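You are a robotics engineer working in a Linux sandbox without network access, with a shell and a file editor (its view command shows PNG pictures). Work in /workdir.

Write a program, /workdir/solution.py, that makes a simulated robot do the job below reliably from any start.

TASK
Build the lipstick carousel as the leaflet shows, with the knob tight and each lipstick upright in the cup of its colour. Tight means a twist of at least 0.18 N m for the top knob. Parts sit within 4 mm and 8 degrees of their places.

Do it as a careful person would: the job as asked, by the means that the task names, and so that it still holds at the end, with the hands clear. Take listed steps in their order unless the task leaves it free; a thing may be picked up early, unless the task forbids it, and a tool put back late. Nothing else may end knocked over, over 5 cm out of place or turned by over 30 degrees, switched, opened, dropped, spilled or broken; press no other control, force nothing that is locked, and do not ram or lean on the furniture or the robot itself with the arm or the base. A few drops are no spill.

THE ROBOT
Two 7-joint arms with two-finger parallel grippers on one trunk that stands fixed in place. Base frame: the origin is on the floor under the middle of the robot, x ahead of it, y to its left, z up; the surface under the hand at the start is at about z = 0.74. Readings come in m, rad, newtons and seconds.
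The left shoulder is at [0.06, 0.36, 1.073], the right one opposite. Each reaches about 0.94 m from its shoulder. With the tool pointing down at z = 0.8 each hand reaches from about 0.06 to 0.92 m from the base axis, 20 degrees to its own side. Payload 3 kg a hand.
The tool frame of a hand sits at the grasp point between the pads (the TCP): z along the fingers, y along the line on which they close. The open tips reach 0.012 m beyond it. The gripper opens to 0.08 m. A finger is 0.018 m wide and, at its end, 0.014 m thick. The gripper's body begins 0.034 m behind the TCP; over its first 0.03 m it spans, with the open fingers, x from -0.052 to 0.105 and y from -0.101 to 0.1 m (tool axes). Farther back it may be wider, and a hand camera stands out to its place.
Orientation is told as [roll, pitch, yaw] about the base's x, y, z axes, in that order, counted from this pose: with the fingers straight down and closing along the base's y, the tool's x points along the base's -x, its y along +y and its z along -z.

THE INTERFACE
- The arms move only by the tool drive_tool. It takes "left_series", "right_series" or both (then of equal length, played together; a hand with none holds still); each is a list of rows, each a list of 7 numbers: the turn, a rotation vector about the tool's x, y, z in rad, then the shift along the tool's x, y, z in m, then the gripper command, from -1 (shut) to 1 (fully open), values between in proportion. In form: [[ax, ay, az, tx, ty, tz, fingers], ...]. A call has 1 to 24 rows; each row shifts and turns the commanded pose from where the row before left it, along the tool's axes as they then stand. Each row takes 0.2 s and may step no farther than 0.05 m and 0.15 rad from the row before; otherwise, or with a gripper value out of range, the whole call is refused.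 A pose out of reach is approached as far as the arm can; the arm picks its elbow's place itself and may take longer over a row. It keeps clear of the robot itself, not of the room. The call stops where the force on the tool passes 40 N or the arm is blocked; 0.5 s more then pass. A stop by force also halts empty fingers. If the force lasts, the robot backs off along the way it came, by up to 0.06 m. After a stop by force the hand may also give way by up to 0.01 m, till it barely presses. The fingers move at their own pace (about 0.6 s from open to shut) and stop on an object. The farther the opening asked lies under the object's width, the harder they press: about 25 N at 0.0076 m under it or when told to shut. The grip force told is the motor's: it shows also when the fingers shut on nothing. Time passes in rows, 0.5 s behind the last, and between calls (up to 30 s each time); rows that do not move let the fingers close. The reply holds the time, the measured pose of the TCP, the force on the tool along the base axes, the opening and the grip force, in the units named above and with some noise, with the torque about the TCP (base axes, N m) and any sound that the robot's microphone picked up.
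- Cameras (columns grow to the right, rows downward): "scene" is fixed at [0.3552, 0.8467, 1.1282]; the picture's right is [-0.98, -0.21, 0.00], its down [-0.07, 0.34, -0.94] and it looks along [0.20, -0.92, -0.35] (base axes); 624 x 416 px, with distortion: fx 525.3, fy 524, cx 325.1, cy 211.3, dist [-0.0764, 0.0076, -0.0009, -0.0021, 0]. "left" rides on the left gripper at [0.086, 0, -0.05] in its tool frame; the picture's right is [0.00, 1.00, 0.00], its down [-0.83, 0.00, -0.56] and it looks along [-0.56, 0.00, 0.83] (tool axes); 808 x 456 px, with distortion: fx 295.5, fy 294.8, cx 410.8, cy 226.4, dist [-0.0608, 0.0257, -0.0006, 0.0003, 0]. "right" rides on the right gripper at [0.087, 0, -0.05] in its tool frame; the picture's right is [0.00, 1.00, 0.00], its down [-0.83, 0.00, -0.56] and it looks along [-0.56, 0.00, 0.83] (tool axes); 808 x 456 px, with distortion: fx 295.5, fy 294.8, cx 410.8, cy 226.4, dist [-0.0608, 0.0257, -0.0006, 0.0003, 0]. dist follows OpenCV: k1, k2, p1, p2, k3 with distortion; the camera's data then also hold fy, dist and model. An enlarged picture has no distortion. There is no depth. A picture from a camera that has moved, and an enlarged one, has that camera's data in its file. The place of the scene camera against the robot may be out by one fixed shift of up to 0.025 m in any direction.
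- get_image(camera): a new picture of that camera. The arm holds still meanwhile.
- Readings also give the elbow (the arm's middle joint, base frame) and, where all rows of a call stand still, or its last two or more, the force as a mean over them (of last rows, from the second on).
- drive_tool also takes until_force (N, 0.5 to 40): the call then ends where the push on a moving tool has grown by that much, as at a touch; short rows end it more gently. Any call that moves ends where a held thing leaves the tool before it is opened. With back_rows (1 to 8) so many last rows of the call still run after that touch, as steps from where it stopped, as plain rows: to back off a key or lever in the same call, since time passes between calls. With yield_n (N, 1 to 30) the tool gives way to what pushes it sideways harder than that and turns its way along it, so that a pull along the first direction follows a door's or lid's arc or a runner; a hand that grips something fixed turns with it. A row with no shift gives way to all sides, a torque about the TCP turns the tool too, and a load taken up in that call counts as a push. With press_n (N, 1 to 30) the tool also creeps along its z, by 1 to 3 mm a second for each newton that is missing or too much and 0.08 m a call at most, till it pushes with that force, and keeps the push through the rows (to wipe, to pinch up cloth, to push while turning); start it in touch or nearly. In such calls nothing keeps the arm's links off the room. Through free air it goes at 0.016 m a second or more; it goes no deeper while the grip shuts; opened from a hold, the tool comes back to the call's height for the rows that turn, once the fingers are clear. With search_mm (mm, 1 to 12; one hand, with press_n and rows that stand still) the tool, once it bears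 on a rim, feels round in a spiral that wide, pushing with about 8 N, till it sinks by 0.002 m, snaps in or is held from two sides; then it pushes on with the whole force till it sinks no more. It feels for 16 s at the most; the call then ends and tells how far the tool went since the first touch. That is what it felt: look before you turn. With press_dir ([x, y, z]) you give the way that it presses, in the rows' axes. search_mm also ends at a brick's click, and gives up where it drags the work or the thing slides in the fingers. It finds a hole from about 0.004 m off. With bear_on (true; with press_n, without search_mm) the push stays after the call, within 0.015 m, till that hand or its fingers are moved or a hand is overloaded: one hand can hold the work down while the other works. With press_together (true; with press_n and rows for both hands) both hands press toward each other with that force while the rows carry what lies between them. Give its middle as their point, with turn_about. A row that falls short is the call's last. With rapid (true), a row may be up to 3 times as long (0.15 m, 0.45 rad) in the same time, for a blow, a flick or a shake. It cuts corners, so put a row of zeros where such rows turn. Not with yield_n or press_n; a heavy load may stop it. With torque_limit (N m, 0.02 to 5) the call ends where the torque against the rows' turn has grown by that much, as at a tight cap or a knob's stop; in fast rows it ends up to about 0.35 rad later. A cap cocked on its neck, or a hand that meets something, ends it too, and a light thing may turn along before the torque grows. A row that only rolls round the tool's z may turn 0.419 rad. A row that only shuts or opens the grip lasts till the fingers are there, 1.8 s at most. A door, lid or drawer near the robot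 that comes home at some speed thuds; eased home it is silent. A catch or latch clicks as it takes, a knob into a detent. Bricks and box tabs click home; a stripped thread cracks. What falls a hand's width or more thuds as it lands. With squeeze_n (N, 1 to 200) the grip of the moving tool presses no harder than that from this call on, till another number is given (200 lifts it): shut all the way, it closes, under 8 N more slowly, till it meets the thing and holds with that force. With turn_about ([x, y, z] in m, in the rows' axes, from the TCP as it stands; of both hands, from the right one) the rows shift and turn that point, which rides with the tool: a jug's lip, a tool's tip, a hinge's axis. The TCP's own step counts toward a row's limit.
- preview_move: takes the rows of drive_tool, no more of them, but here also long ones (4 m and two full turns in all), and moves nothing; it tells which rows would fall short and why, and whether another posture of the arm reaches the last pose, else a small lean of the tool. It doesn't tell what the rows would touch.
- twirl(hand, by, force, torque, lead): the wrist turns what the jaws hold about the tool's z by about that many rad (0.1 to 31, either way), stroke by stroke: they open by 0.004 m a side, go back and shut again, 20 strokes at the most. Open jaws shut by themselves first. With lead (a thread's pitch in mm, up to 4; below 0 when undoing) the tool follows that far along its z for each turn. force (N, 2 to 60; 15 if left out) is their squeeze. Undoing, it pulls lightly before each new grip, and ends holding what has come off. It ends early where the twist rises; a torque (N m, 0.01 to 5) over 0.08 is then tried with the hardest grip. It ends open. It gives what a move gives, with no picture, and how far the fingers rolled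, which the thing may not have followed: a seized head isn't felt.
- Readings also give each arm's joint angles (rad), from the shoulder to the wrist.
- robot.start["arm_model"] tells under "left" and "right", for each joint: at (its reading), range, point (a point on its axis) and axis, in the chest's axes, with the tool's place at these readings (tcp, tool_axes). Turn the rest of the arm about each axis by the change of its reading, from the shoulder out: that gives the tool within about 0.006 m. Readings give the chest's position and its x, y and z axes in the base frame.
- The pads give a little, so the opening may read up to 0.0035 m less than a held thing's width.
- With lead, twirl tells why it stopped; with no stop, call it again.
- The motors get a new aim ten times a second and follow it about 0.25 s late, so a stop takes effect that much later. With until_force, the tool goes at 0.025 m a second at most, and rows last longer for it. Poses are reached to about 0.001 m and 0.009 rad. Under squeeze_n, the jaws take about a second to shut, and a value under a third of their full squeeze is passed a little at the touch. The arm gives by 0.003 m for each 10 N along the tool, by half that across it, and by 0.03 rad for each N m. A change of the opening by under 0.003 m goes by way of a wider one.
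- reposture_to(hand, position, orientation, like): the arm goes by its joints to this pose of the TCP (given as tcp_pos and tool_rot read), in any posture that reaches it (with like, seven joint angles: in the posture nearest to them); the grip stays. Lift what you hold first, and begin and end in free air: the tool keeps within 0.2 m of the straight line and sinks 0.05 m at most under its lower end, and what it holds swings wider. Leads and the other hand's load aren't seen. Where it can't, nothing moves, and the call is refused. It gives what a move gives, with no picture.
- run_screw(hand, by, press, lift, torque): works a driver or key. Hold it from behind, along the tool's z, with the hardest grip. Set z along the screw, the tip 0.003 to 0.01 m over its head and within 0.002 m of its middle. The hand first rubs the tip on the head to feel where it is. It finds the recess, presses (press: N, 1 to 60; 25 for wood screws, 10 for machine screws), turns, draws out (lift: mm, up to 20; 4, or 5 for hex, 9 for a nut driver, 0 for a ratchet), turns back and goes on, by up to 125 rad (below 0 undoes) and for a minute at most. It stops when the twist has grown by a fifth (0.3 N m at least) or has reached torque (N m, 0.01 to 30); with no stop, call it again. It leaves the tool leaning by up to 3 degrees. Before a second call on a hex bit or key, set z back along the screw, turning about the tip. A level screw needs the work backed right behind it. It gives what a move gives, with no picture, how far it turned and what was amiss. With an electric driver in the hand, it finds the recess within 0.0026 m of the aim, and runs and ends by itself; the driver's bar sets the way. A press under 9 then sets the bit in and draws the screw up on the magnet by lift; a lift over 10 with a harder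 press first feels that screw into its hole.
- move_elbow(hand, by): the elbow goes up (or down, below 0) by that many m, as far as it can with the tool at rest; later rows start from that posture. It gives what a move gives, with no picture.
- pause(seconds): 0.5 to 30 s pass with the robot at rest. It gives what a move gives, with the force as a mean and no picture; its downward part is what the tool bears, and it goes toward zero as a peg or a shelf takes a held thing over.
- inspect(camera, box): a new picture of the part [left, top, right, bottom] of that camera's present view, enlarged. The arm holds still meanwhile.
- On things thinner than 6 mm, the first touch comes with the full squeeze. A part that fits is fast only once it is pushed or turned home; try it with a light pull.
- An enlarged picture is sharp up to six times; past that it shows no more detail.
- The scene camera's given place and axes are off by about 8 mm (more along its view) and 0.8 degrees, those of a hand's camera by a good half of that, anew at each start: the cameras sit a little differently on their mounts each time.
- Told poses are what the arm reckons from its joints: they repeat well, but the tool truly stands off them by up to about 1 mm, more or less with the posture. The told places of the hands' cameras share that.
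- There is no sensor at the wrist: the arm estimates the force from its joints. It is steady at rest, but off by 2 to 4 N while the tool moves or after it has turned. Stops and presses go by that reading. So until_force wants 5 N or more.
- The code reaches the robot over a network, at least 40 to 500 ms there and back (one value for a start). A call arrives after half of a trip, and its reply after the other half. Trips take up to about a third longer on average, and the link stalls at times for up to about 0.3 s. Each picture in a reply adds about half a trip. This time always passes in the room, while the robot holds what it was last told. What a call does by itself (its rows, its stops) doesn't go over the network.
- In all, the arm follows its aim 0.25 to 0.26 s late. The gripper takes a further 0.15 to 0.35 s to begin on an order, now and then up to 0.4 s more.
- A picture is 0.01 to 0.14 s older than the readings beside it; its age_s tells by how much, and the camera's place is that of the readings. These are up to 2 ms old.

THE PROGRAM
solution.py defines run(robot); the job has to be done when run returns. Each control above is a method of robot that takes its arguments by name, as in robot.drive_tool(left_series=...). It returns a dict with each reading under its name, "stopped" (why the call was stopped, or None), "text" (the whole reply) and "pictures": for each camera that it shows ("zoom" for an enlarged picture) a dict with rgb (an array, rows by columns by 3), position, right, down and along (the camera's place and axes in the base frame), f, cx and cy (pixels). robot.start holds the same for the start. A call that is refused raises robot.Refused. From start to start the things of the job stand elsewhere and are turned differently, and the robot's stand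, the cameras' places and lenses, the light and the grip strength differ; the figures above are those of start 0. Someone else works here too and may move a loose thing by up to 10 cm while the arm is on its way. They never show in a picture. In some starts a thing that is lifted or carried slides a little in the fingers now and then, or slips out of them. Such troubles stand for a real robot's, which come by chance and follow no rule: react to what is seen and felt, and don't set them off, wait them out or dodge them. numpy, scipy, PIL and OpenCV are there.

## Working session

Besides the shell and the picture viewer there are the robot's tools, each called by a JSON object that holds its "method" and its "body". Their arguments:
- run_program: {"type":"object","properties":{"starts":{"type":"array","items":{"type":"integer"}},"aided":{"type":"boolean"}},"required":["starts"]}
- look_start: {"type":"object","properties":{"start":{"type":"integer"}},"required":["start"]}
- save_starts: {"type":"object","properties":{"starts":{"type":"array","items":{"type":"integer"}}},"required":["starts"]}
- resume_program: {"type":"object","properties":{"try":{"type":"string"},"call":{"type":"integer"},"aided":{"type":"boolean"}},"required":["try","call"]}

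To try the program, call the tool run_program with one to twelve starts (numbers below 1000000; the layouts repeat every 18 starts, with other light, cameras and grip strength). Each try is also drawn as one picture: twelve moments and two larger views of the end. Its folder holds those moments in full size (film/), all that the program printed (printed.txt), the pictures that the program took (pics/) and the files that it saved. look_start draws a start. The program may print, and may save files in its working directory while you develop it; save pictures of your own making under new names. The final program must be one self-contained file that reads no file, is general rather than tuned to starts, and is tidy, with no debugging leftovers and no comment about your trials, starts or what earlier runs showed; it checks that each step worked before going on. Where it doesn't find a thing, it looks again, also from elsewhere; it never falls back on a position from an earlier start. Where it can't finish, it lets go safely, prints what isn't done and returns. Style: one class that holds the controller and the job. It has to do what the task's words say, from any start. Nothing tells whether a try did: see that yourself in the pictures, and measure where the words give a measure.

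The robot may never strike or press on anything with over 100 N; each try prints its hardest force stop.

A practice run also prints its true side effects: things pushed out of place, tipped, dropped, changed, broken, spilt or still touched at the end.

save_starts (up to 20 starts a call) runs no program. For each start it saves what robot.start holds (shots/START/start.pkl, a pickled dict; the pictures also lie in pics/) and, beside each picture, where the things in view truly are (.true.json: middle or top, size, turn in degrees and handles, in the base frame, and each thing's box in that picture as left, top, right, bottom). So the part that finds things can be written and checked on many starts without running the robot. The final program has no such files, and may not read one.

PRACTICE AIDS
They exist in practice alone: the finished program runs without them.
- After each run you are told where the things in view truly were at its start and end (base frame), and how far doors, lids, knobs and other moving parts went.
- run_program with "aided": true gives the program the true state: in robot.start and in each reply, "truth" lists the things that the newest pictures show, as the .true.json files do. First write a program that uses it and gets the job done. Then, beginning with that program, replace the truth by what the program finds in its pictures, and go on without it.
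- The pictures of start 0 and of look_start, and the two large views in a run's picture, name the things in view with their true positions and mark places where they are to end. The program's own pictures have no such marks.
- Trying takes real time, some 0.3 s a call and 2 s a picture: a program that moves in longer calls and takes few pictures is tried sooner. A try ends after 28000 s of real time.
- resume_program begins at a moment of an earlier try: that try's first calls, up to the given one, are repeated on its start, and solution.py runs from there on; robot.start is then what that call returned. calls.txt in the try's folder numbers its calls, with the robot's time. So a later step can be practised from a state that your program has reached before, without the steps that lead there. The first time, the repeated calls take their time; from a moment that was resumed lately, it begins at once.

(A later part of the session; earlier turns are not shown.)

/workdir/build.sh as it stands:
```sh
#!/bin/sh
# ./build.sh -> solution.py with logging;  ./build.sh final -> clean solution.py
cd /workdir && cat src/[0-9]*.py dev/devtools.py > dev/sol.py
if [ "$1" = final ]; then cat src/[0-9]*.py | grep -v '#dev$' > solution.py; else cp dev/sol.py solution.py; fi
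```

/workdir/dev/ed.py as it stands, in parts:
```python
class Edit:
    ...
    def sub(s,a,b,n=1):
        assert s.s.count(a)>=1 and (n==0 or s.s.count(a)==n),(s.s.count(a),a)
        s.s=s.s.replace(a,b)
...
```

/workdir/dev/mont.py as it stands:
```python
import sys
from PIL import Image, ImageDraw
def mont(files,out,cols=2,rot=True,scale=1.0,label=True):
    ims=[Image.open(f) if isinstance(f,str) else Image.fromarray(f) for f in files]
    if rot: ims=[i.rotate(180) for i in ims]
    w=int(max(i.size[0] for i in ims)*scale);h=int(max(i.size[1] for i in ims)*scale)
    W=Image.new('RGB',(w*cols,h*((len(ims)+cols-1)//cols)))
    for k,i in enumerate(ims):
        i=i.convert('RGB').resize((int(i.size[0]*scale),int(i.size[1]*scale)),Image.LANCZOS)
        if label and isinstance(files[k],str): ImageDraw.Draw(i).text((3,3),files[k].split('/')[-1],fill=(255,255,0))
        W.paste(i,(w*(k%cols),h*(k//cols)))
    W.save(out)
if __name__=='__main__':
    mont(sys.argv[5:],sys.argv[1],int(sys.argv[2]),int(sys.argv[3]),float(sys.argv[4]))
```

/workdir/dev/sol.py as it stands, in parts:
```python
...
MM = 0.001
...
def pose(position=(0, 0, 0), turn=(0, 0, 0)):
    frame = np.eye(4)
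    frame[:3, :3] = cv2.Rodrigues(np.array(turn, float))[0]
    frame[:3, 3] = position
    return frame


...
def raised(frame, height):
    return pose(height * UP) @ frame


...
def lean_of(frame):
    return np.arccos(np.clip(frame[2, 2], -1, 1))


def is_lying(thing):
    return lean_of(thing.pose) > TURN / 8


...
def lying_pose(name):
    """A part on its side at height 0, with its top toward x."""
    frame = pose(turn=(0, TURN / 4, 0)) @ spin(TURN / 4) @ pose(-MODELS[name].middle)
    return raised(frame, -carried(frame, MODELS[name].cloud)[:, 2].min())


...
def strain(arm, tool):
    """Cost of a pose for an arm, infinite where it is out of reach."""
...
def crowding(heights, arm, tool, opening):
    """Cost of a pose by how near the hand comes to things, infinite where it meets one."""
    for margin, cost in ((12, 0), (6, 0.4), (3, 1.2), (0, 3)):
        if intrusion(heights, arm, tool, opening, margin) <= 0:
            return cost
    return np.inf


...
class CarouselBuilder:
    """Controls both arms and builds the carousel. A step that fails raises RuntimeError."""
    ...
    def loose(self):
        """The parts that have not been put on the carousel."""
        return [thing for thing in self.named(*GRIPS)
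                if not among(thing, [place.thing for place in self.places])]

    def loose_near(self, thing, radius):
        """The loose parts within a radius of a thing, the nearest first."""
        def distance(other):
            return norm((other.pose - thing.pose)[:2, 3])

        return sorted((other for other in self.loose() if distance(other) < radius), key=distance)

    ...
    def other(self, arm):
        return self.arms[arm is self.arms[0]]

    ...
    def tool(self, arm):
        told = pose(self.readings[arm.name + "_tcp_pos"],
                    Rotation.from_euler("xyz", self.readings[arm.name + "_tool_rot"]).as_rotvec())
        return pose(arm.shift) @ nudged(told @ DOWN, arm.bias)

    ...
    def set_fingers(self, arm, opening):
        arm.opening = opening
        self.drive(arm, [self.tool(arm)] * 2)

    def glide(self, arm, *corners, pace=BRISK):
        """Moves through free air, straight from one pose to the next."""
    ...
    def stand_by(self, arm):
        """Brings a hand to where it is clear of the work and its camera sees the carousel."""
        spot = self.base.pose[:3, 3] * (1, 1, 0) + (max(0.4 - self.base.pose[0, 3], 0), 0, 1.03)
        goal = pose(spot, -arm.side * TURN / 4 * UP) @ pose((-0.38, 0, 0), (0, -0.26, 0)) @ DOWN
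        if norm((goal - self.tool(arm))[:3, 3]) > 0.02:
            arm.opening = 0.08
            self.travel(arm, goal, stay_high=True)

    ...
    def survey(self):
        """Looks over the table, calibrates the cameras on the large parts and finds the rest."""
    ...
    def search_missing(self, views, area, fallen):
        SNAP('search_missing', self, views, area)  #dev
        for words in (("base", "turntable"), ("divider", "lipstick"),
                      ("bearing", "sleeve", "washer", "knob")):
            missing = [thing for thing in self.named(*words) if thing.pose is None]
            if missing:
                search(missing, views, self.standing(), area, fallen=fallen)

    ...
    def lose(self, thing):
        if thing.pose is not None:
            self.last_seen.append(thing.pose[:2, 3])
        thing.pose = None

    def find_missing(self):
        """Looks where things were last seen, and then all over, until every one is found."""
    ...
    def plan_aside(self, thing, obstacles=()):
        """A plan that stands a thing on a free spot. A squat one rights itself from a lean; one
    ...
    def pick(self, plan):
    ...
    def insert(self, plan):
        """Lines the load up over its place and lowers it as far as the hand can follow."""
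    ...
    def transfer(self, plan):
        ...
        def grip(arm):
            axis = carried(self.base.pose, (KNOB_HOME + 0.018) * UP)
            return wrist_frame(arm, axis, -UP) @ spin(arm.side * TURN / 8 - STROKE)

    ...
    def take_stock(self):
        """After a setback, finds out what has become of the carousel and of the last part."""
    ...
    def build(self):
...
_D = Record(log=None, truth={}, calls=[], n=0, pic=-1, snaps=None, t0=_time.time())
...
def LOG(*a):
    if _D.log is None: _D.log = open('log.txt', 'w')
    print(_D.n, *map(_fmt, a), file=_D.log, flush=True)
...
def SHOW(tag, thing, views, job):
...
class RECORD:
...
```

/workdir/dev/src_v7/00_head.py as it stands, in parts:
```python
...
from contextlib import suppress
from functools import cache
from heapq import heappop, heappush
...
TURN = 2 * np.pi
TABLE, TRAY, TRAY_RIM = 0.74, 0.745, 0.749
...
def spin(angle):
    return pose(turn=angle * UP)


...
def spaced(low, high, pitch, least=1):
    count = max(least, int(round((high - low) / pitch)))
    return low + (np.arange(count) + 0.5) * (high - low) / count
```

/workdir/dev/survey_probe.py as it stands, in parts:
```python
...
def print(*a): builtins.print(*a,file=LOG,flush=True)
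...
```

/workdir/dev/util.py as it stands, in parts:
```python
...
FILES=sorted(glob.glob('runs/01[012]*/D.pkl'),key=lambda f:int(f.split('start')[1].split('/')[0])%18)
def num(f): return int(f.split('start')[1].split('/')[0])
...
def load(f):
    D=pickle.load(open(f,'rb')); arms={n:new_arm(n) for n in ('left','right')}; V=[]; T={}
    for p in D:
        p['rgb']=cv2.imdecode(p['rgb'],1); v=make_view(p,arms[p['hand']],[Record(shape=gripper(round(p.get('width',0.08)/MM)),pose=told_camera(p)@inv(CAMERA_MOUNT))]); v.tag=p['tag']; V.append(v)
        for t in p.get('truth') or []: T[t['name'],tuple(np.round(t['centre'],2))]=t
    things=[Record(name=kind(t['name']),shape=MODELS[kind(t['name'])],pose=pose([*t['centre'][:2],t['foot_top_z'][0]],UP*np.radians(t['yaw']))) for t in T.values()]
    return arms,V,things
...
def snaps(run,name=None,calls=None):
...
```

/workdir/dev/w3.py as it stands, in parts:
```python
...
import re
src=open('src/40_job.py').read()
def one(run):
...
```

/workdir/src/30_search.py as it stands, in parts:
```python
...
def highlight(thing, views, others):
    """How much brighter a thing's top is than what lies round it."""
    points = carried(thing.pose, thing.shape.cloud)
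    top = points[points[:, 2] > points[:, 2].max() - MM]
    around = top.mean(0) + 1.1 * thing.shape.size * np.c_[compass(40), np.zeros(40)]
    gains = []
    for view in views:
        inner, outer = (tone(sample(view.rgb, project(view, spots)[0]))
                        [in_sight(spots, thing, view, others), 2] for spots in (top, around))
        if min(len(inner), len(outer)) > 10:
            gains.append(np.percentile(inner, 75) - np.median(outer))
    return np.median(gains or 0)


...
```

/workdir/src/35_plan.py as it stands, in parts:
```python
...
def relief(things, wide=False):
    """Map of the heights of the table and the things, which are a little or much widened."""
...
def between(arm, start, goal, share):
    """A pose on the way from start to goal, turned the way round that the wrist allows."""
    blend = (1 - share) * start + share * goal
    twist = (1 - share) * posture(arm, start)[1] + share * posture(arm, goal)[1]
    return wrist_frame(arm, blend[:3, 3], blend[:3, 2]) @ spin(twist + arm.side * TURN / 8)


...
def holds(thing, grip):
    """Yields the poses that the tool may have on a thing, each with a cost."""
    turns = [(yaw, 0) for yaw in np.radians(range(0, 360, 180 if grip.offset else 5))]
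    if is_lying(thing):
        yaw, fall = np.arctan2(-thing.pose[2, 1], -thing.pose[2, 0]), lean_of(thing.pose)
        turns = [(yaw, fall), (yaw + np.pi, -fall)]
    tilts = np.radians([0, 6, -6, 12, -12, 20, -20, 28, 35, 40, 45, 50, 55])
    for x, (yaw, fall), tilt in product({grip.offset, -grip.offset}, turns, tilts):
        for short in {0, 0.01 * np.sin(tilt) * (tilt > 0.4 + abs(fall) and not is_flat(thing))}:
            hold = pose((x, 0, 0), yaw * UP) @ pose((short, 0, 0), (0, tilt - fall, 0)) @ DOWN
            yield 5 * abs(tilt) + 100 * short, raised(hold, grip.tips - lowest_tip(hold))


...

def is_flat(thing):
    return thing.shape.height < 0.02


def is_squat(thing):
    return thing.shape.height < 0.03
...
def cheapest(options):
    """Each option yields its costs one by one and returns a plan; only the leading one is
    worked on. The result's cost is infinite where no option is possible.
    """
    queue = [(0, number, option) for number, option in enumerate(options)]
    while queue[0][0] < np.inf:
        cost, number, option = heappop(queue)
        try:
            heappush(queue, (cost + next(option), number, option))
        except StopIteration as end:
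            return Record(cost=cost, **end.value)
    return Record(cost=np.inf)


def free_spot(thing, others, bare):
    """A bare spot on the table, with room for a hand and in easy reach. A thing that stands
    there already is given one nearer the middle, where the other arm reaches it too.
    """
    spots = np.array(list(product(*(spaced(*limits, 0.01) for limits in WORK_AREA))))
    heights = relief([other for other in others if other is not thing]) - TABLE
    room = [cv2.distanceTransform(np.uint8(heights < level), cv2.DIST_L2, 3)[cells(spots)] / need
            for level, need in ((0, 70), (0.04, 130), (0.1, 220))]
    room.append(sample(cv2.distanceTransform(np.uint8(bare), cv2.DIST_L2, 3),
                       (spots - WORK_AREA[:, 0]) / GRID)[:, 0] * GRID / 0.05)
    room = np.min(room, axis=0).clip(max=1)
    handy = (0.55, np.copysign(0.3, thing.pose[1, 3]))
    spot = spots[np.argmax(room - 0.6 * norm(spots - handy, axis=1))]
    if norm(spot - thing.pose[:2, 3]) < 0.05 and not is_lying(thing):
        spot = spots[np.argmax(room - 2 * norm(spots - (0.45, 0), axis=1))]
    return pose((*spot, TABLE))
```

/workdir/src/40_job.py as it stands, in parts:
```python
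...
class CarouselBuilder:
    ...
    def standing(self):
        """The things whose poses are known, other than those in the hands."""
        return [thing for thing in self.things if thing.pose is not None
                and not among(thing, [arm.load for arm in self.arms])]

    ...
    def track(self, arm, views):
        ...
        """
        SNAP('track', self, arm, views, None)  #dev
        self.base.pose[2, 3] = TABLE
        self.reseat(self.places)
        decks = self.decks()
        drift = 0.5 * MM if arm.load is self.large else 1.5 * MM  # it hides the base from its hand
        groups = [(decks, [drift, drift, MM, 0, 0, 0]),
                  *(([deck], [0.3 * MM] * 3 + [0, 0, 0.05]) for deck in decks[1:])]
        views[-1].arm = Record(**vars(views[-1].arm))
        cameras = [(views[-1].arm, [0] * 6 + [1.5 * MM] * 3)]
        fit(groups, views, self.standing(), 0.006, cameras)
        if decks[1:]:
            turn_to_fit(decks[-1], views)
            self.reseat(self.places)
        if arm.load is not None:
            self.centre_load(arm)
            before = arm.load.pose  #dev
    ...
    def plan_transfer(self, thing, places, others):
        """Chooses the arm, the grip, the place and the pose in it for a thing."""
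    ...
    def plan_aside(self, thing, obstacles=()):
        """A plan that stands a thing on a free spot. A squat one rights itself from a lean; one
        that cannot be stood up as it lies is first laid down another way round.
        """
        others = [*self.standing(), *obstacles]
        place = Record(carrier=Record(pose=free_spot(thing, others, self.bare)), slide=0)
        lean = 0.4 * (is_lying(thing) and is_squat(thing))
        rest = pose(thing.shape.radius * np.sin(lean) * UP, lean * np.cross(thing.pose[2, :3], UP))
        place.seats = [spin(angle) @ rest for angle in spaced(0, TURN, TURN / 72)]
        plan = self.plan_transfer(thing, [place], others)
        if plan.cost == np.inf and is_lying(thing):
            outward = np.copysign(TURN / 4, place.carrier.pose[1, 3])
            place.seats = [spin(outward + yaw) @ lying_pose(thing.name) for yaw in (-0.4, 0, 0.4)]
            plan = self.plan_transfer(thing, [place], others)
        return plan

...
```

```bash
cd /workdir/dev && cat > e.py <<'EOF'
from ed import Edit
with Edit('src/40_job.py') as e:
    e.between('''        others = [*self.standing(), *obstacles]''','''        lean = 0.4 *''','''        others = [other for other in (*self.standing(), *obstacles) if other is not thing]
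        spot = free_spot(thing, others, self.bare)
        place = Record(carrier=Record(pose=spot), slide=0)
''')
    e.between('''            outward = np.copysign''','''            plan = self.plan_transfer(thing, [place], others)
        return plan''','''            seats = []
            for yaw in spaced(0, TURN, 0.4):
                laid = copy(thing)
                laid.pose = spot @ spin(yaw) @ lying_pose(thing.name)
                if self.plan_transfer(laid, [place], others).cost < 10:
                    seats.append(inv(spot) @ laid.pose)
            place.seats = seats
''')
    e.sub('views[-1].arm = Record(**vars(views[-1].arm))','views[-1].arm = copy(views[-1].arm)')
with Edit('src/35_plan.py') as e:
    e.sub('while queue[0][0] < np.inf','while queue and queue[0][0] < np.inf')
    e.sub('relief([other for other in others if other is not thing]) - TABLE','relief(others) - TABLE')
    e.sub('''def is_flat(thing):
    return thing.shape.height < 0.02


''','')
    e.sub('''        for short in {0, 0.01 * np.sin(tilt) * (tilt > 0.4 + abs(fall) and not is_flat(thing))}:
''','''        by_the_tips = tilt > 0.4 and not fall and thing.shape.height > 0.02
        for short in {0, 0.01 * np.sin(tilt) * by_the_tips}:
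''')
with Edit('src/00_head.py') as e:
    e.sub('from functools','from copy import copy\nfrom functools')
EOF
python e.py; cd ..; ./build.sh; time timeout 560 python dev/y2.py 11
```

```text
028_start252 26 7 ok: ['up7', 'lay3 up6', 'lay4 up6', 'up15', 'up25', 'lay5 up5', 'up8']
   red  (0.72,-0.22,34) FAIL blocked 19 mm by leaflet@0.22,purple lipstick@0.14
028_start253 50 7 ok: ['up11', 'lay4 up6', 'lay4 up6', 'lay15 up5', 'lay32 up5', 'up5', 'up68']
   slee (0.51,-0.00,173) other3 FAIL blocked 21 mm by large turntable@0.13,divider@0.10,divider@0.11
028_start254 25 8 ok: ['lay6 up6', 'lay4 up6', 'lay4 up6', 'up24', 'up3', 'up6', 'up6', 'up38']

028_start256 21 8 ok: ['lay1 up6', 'up8', 'lay1 up6', 'up5', 'up14', 'up5', 'up19', 'up26']

028_start259 17 8 ok: ['up9', 'up8', 'up7', 'up16', 'up8', 'other0 lay4 up5', 'lay3 up6', 'up6']

028_start257 40 5 ok: ['lay3 up6', 'lay4 up6', 'lay5 up6', 'lay3 up5', 'up37']
   slee (0.96,0.33,-3) FAIL unreachable
   red  (0.72,0.16,-21) FAIL blocked 48 mm by leaflet@0.13,large turntable@0.14,divider@0.10,small turntable@0.14
   red  (0.73,0.15,-38) FAIL blocked 59 mm by leaflet@0.11,large turntable@0.13,divider@0.09,small turntable@0.13,knob@0.13
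028_start261 23 7 ok: ['up9', 'up7', 'up8', 'up4', 'up10', 'other3 other3 lay16 up5', 'up13']
   red  (0.82,-0.13,-97) other3 other3 FAIL blocked 50 mm by leaflet@0.11
028_start263 18 3 ok: ['lay3 up6', 'lay3 up6', 'lay3 up6']

028_start260 47 8 ok: ['lay5 up7', 'lay7 up7', 'lay4 up7', 'lay7 up2', 'lay4 up5', 'lay3 up5', 'lay3 up5', 'other0 up7']

028_start267 2 0 ok: []

028_start265 39 8 ok: ['lay2 up6', 'lay3 up6', 'lay4 up6', 'lay13 up2', 'up8', 'up5', 'up5', 'lay4 up5']

real	2m51.512s
user	5m3.312s
sys	0m2.534s
```

```bash
cd /workdir && cat > dev/y3.py <<'EOF'
"replays searches for fallen parts"
from util import *
for a in sys.argv[1:]:
    run,c=a.split(':')
    for n,nm,job,(views,area) in snaps(run,'search_missing',[int(c)]):
        sought=[t for t in job.things if t.pose is None]; sol.SNAP=lambda *a:None
        sol.DEBUG=lambda o,m: print('   ',o.name,o.pose[:3,3],round(np.degrees(lean_of(o.pose)),1),round(np.degrees(np.arcsin(o.pose[2,0])),1),round(m.score,2),round(m.edge,2)) if m.score>.35 else None
        job.search_missing(views,area,True)
        for t in sought: SHOW('found',t,views,job)
EOF
python dev/y3.py 028_start263:210 028_start263:231; grep -l "lean 90" runs/*/log.txt
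```

```text
    divider [ 0.623 -0.29   0.749] 89.7 2.3 0.39 0.38
210 found divider MISSING
    divider [ 0.727 -0.385  0.743] 91.4 0.0 1.0 0.88
    divider [ 0.727 -0.385  0.743] 91.8 0.1 1.0 0.88
231 found divider [0.7269 -0.3848 0.7435] 141.5 lean 92 0.88/0.95/0.80 0.87/0.94/0.68 0.82/0.93/0.78
runs/026_start231/log.txt
runs/028_start263/log.txt
```

```bash
cd /workdir/dev && cat > e.py <<'EOF'
from ed import Edit
with Edit('src/30_search.py') as e:
    e.sub('''    top = points[points[:, 2] > points[:, 2].max() - MM]
''','''    top = points if is_lying(thing) else points[points[:, 2] > points[:, 2].max() - MM]
''')
EOF
python e.py; cd ..; ./build.sh; sed -i 's/m.score>.35/m.score>.2/' dev/y3.py; python dev/y3.py 028_start263:210 028_start263:231 026_start231:84; tail -32 runs/028_start263/printed.txt | head -5
```

```text
    divider [ 0.615 -0.262  0.743] 84.2 6.6 0.53 0.5
    divider [ 0.614 -0.26   0.758] 101.5 0.1 0.75 0.67
    divider [ 0.634 -0.127  0.743] 88.6 -1.7 0.22 0.47
    divider [ 0.632 -0.127  0.744] 87.5 -5.8 0.22 0.48
    divider [ 0.71  -0.117  0.744] 87.3 -0.4 0.22 0.57
    divider [ 0.624 -0.29   0.745] 88.7 -2.5 0.4 0.42
    divider [ 0.623 -0.29   0.749] 89.7 2.3 0.39 0.38
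    divider [ 0.71  -0.276  0.747] 85.7 -4.5 0.27 0.63
    divider [ 0.713 -0.276  0.75 ] 92.4 -4.1 0.23 0.58
210 found divider [0.6138 -0.2595 0.7579] 91.4 lean 102 0.69/0.94/0.68 0.62/0.94/0.68 0.63/0.93/0.68
    divider [ 0.727 -0.385  0.743] 91.4 0.0 1.0 0.88
    divider [ 0.727 -0.385  0.743] 91.8 0.1 1.0 0.88
    divider [ 0.713 -0.278  0.744] 95.5 -4.0 0.25 0.6
    divider [ 0.711 -0.276  0.749] 92.1 -5.2 0.25 0.6
    divider [ 0.71  -0.2    0.747] 91.8 9.4 0.22 0.53
    divider [ 0.71  -0.199  0.752] 93.1 2.9 0.22 0.55
    divider [ 0.631 -0.279  0.746] 88.5 -0.1 0.23 0.4
    divider [ 0.631 -0.279  0.749] 92.8 -0.1 0.23 0.4
231 found divider [0.7269 -0.3848 0.7435] 141.5 lean 92 0.88/0.95/0.80 0.87/0.94/0.68 0.82/0.93/0.78
    divider [0.133 0.446 0.741] 0.0 0.0 0.32 0.61
    divider [0.133 0.442 0.744] 0.0 0.0 0.32 0.6
    divider [0.377 0.356 0.742] 102.9 -10.8 0.28 0.55
    divider [0.377 0.356 0.745] 106.6 -8.7 0.27 0.53
    divider [0.385 0.191 0.743] 103.6 3.6 0.25 0.47
    divider [0.383 0.191 0.747] 108.2 4.2 0.25 0.48
    divider [0.373 0.193 0.74 ] 88.1 11.7 0.25 0.5
    divider [0.37  0.193 0.745] 91.1 8.4 0.21 0.44
    divider [0.355 0.352 0.742] 92.4 -1.7 0.22 0.47
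    divider [0.354 0.352 0.744] 96.2 -2.4 0.22 0.46
84 found divider MISSING
Setback: the divider does not go into its place
Setback: there is no way to grip the divider
Setback: there is no way to grip the divider
Setback: there is no way to grip the divider
Setback: there is no way to grip the divider
```

```bash
cd /workdir && cat > dev/inject.py <<'EOF'


def MISALIGN(job, arm):
    if _D.kind == 'A':
        a = _D.rng.uniform(0, TURN); d = 0.0028 * np.array([np.cos(a), np.sin(a), 0])
        arm.hold = inv(pose(d) @ arm.load.pose) @ job.tool(arm); LOG('  MISALIGN', -d * 1000)
def run(robot):
    seed = int(robot.start['pictures']['left']['f'] * 1000)
    _D.rng = np.random.default_rng(seed)
    robot = RECORD(robot); job = CarouselBuilder(robot)
    job.survey(); job.find_missing()
    _D.kind = 'A' if job.base.pose[1, 3] < KSPLIT else 'B'; LOG('KIND', _D.kind)
    if _D.kind == 'A':
        job.places = job.places[:3] + job.places[3:12]
        job.check_work = lambda: None
        job.twists = [0.3, 0.3]; job.places = [p for p in job.places if 'lipstick' not in p.name]
        return job.build()
    for name in ('divider', 'red lipstick', 'knob', 'sleeve', 'pink lipstick'):
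        if _time.time() - _D.t0 > 1500: break
        try:
            thing = next(t for t in job.loose() if t.name == name)
            plan = job.step = job.plan_aside(thing); arm = plan.arm
            LOG('DROP', name, plan.cost)
            if plan.cost == np.inf: job.step = None; continue
            job.stand_by(job.other(arm)); job.pick(plan)
            if name == 'divider':
                job.glide(arm, pose(_D.rng.uniform(-.008, .008, 3)) @ job.tool(arm))
            else:
                T = raised(job.tool(arm), -0.012)
                job.glide(arm, min((T @ pose(turn=(0, s * (0.35 if 'lip' in name else 0.85), 0)) for s in (1, -1)), key=lambda T: strain(arm, T) + crowding(relief(job.standing()), arm, T, 0.05)))
            arm.load = None; job.set_fingers(arm, plan.grip.width + 0.03); job.glide(arm, raised(job.tool(arm), .08))
            job.step = None; job.lose(thing); job.find_missing()
        except RuntimeError as e:
            LOG('INJECTION FAILED', e); job.take_stock(); job.find_missing(); continue
        for _ in range(5):
            try:
                if job.step is not None: job.take_stock(); job.find_missing()
                fallen = [t for t in job.loose() if is_lying(t)]
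                if not fallen or _time.time() - _D.t0 > 1700: break
                plan = next((p for p in map(job.plan_aside, job.loose_near(fallen[0], .13)) if p.cost < np.inf), None)
                if plan is None: LOG('NO PLAN'); job.things = [t for t in job.things]; fallen[0].name = 'junk'; break
                job.transfer(plan)
            except (RuntimeError, robot.Refused) as e:
                LOG('SETBACK', e)
EOF
python - <<'EOF'
import pickle,glob,sys
sys.path.insert(0,'dev')
from util import *
det=pickle.load(open('my/det.pkl','rb'))
print(sorted((round(dict(det[f][1])['base'][1,3],3),round(dict(det[f][1])['base'][0,3],2),num(f)%18) for f in FILES))
EOF
timeout 300 python dev/fake.py 15 11
```

```text
[(-0.099, 0.29, 15), (-0.083, 0.59, 8), (-0.058, 0.64, 0), (-0.044, 0.6, 6), (-0.022, 0.57, 9), (-0.017, 0.65, 10), (0.016, 0.58, 12), (0.022, 0.59, 16), (0.024, 0.66, 17), (0.035, 0.66, 5), (0.041, 0.65, 14), (0.046, 0.67, 13), (0.062, 0.51, 4), (0.076, 0.54, 7), (0.076, 0.55, 7), (0.086, 0.6, 11), (0.096, 0.64, 3), (0.11, 0.47, 2), (0.13, 0.49, 1)]
The carousel is built; the knob took a twist of 0.30 N m.
--- layout 15 t=658 pics=131 cpu=23
== bearing 40 left 4.7 0.0536 (0.5081 -0.8966) [  0.   0. -30.] 
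== divider 166.8 left 4.7 0.018 (0.6916 -0.4067) [  0.      0.    -90.342] 
== divider 211.4 right 0.5 0.018 (0.2469 -0.7931) [ 0.     0.    90.252] (ASIDE [0.3950 -0.2950 0.7400] 0)
== divider 250.8 left 5.6 0.018 (0.615 -2.466) [35.   0.  52.5] 
== sleeve 294.8 left 4.9 0.0376 (0.5546 0.6041) [  0.   0. -95.] 
== brown lipstick 614.2 right 5.2 0.0325 (0.2453 0.573) [ 20.   0. -15.] 
The carousel is built; the knob took a twist of 0.30 N m.
--- layout 11 t=634 pics=131 cpu=39
corner washer inf
== washer 40 left 4.7 0.0436 (0.6558 -0.9075) [  6.   0. -15.] (ASIDE [0.5550 0.5350 0.7400] 0)
```

```bash
cd /workdir && timeout 300 python dev/fake.py 15; sed -i 's/KSPLIT/0/; /job.places = job.places\[:3\]/d' dev/inject.py; ./build.sh; cat dev/inject.py >> solution.py; python -c "import ast;ast.parse(open('solution.py').read())"; python -m pyflakes solution.py 2>/dev/null | head
```

```text
The carousel is built; the knob took a twist of 0.30 N m.
--- layout 15 t=658 pics=131 cpu=27
corner pink lipstick 2.33
corner bearing 2.488
corner beige lipstick 2.394
== bearing 40 left 4.7 0.0536 (0.5081 -0.8966) [  0.   0. -30.] 
== large turntable 70 left 3.5 0.044 (0.2892 0.7544) [  0.      0.    -97.516] 
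== divider 99.6 right 2.3 0.018 (0.3213 -0.8865) [ 0.     0.    89.864] 
  swing 1.571 0.2306
== divider 132.5 right 2.3 0.018 (0.2852 -0.9024) [ 0.     0.    90.154] 
  swing 1.571 0.2306
== divider 166.8 left 4.7 0.018 (0.6916 -0.4067) [  0.      0.    -90.342] 
  swing -1.571 inf
== divider 211.4 right 0.5 0.018 (0.2469 -0.7931) [ 0.     0.    90.252] (ASIDE [0.3950 -0.2950 0.7400] 0)
== divider 250.8 left 5.6 0.018 (0.615 -2.466) [35.   0.  52.5] 
== sleeve 294.8 left 4.9 0.0376 (0.5546 0.6041) [  0.   0. -95.] 
== bearing 323.9 left 4.1 0.0536 (0.296 -0.8622) [  0.   0. -45.] 
== small turntable 348.2 right 0.6 0.038 (0.269 -0.2354) [ 0.     0.    36.036] 
== washer 378.4 left 2.1 0.0436 (0.2401 -0.8692) [ 12.   0. -25.] 
== knob 405.8 left 1 0.04 (0.408 -0.5137) [  0.   0. -25.] 
== red lipstick 476.3 right 2.6 0.0325 (0.2465 0.4827) [28.  0. 15.] 
== orange lipstick 505.5 left 0.2 0.0325 (0.5775 0.4246) [   0.    0. -115.] 
== beige lipstick 533.5 right 0.4 0.0325 (0.3918 -0.03379) [ 0.  0. 75.] 
== pink lipstick 561.1 right 0.7 0.0325 (0.3426 -0.6702) [  6.   0. 115.] 
== purple lipstick 587 right 0.7 0.0325 (0.4785 -0.002766) [ 0.  0. 40.] 
== brown lipstick 614.2 right 5.2 0.0325 (0.2453 0.573) [ 20.   0. -15.] 
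```

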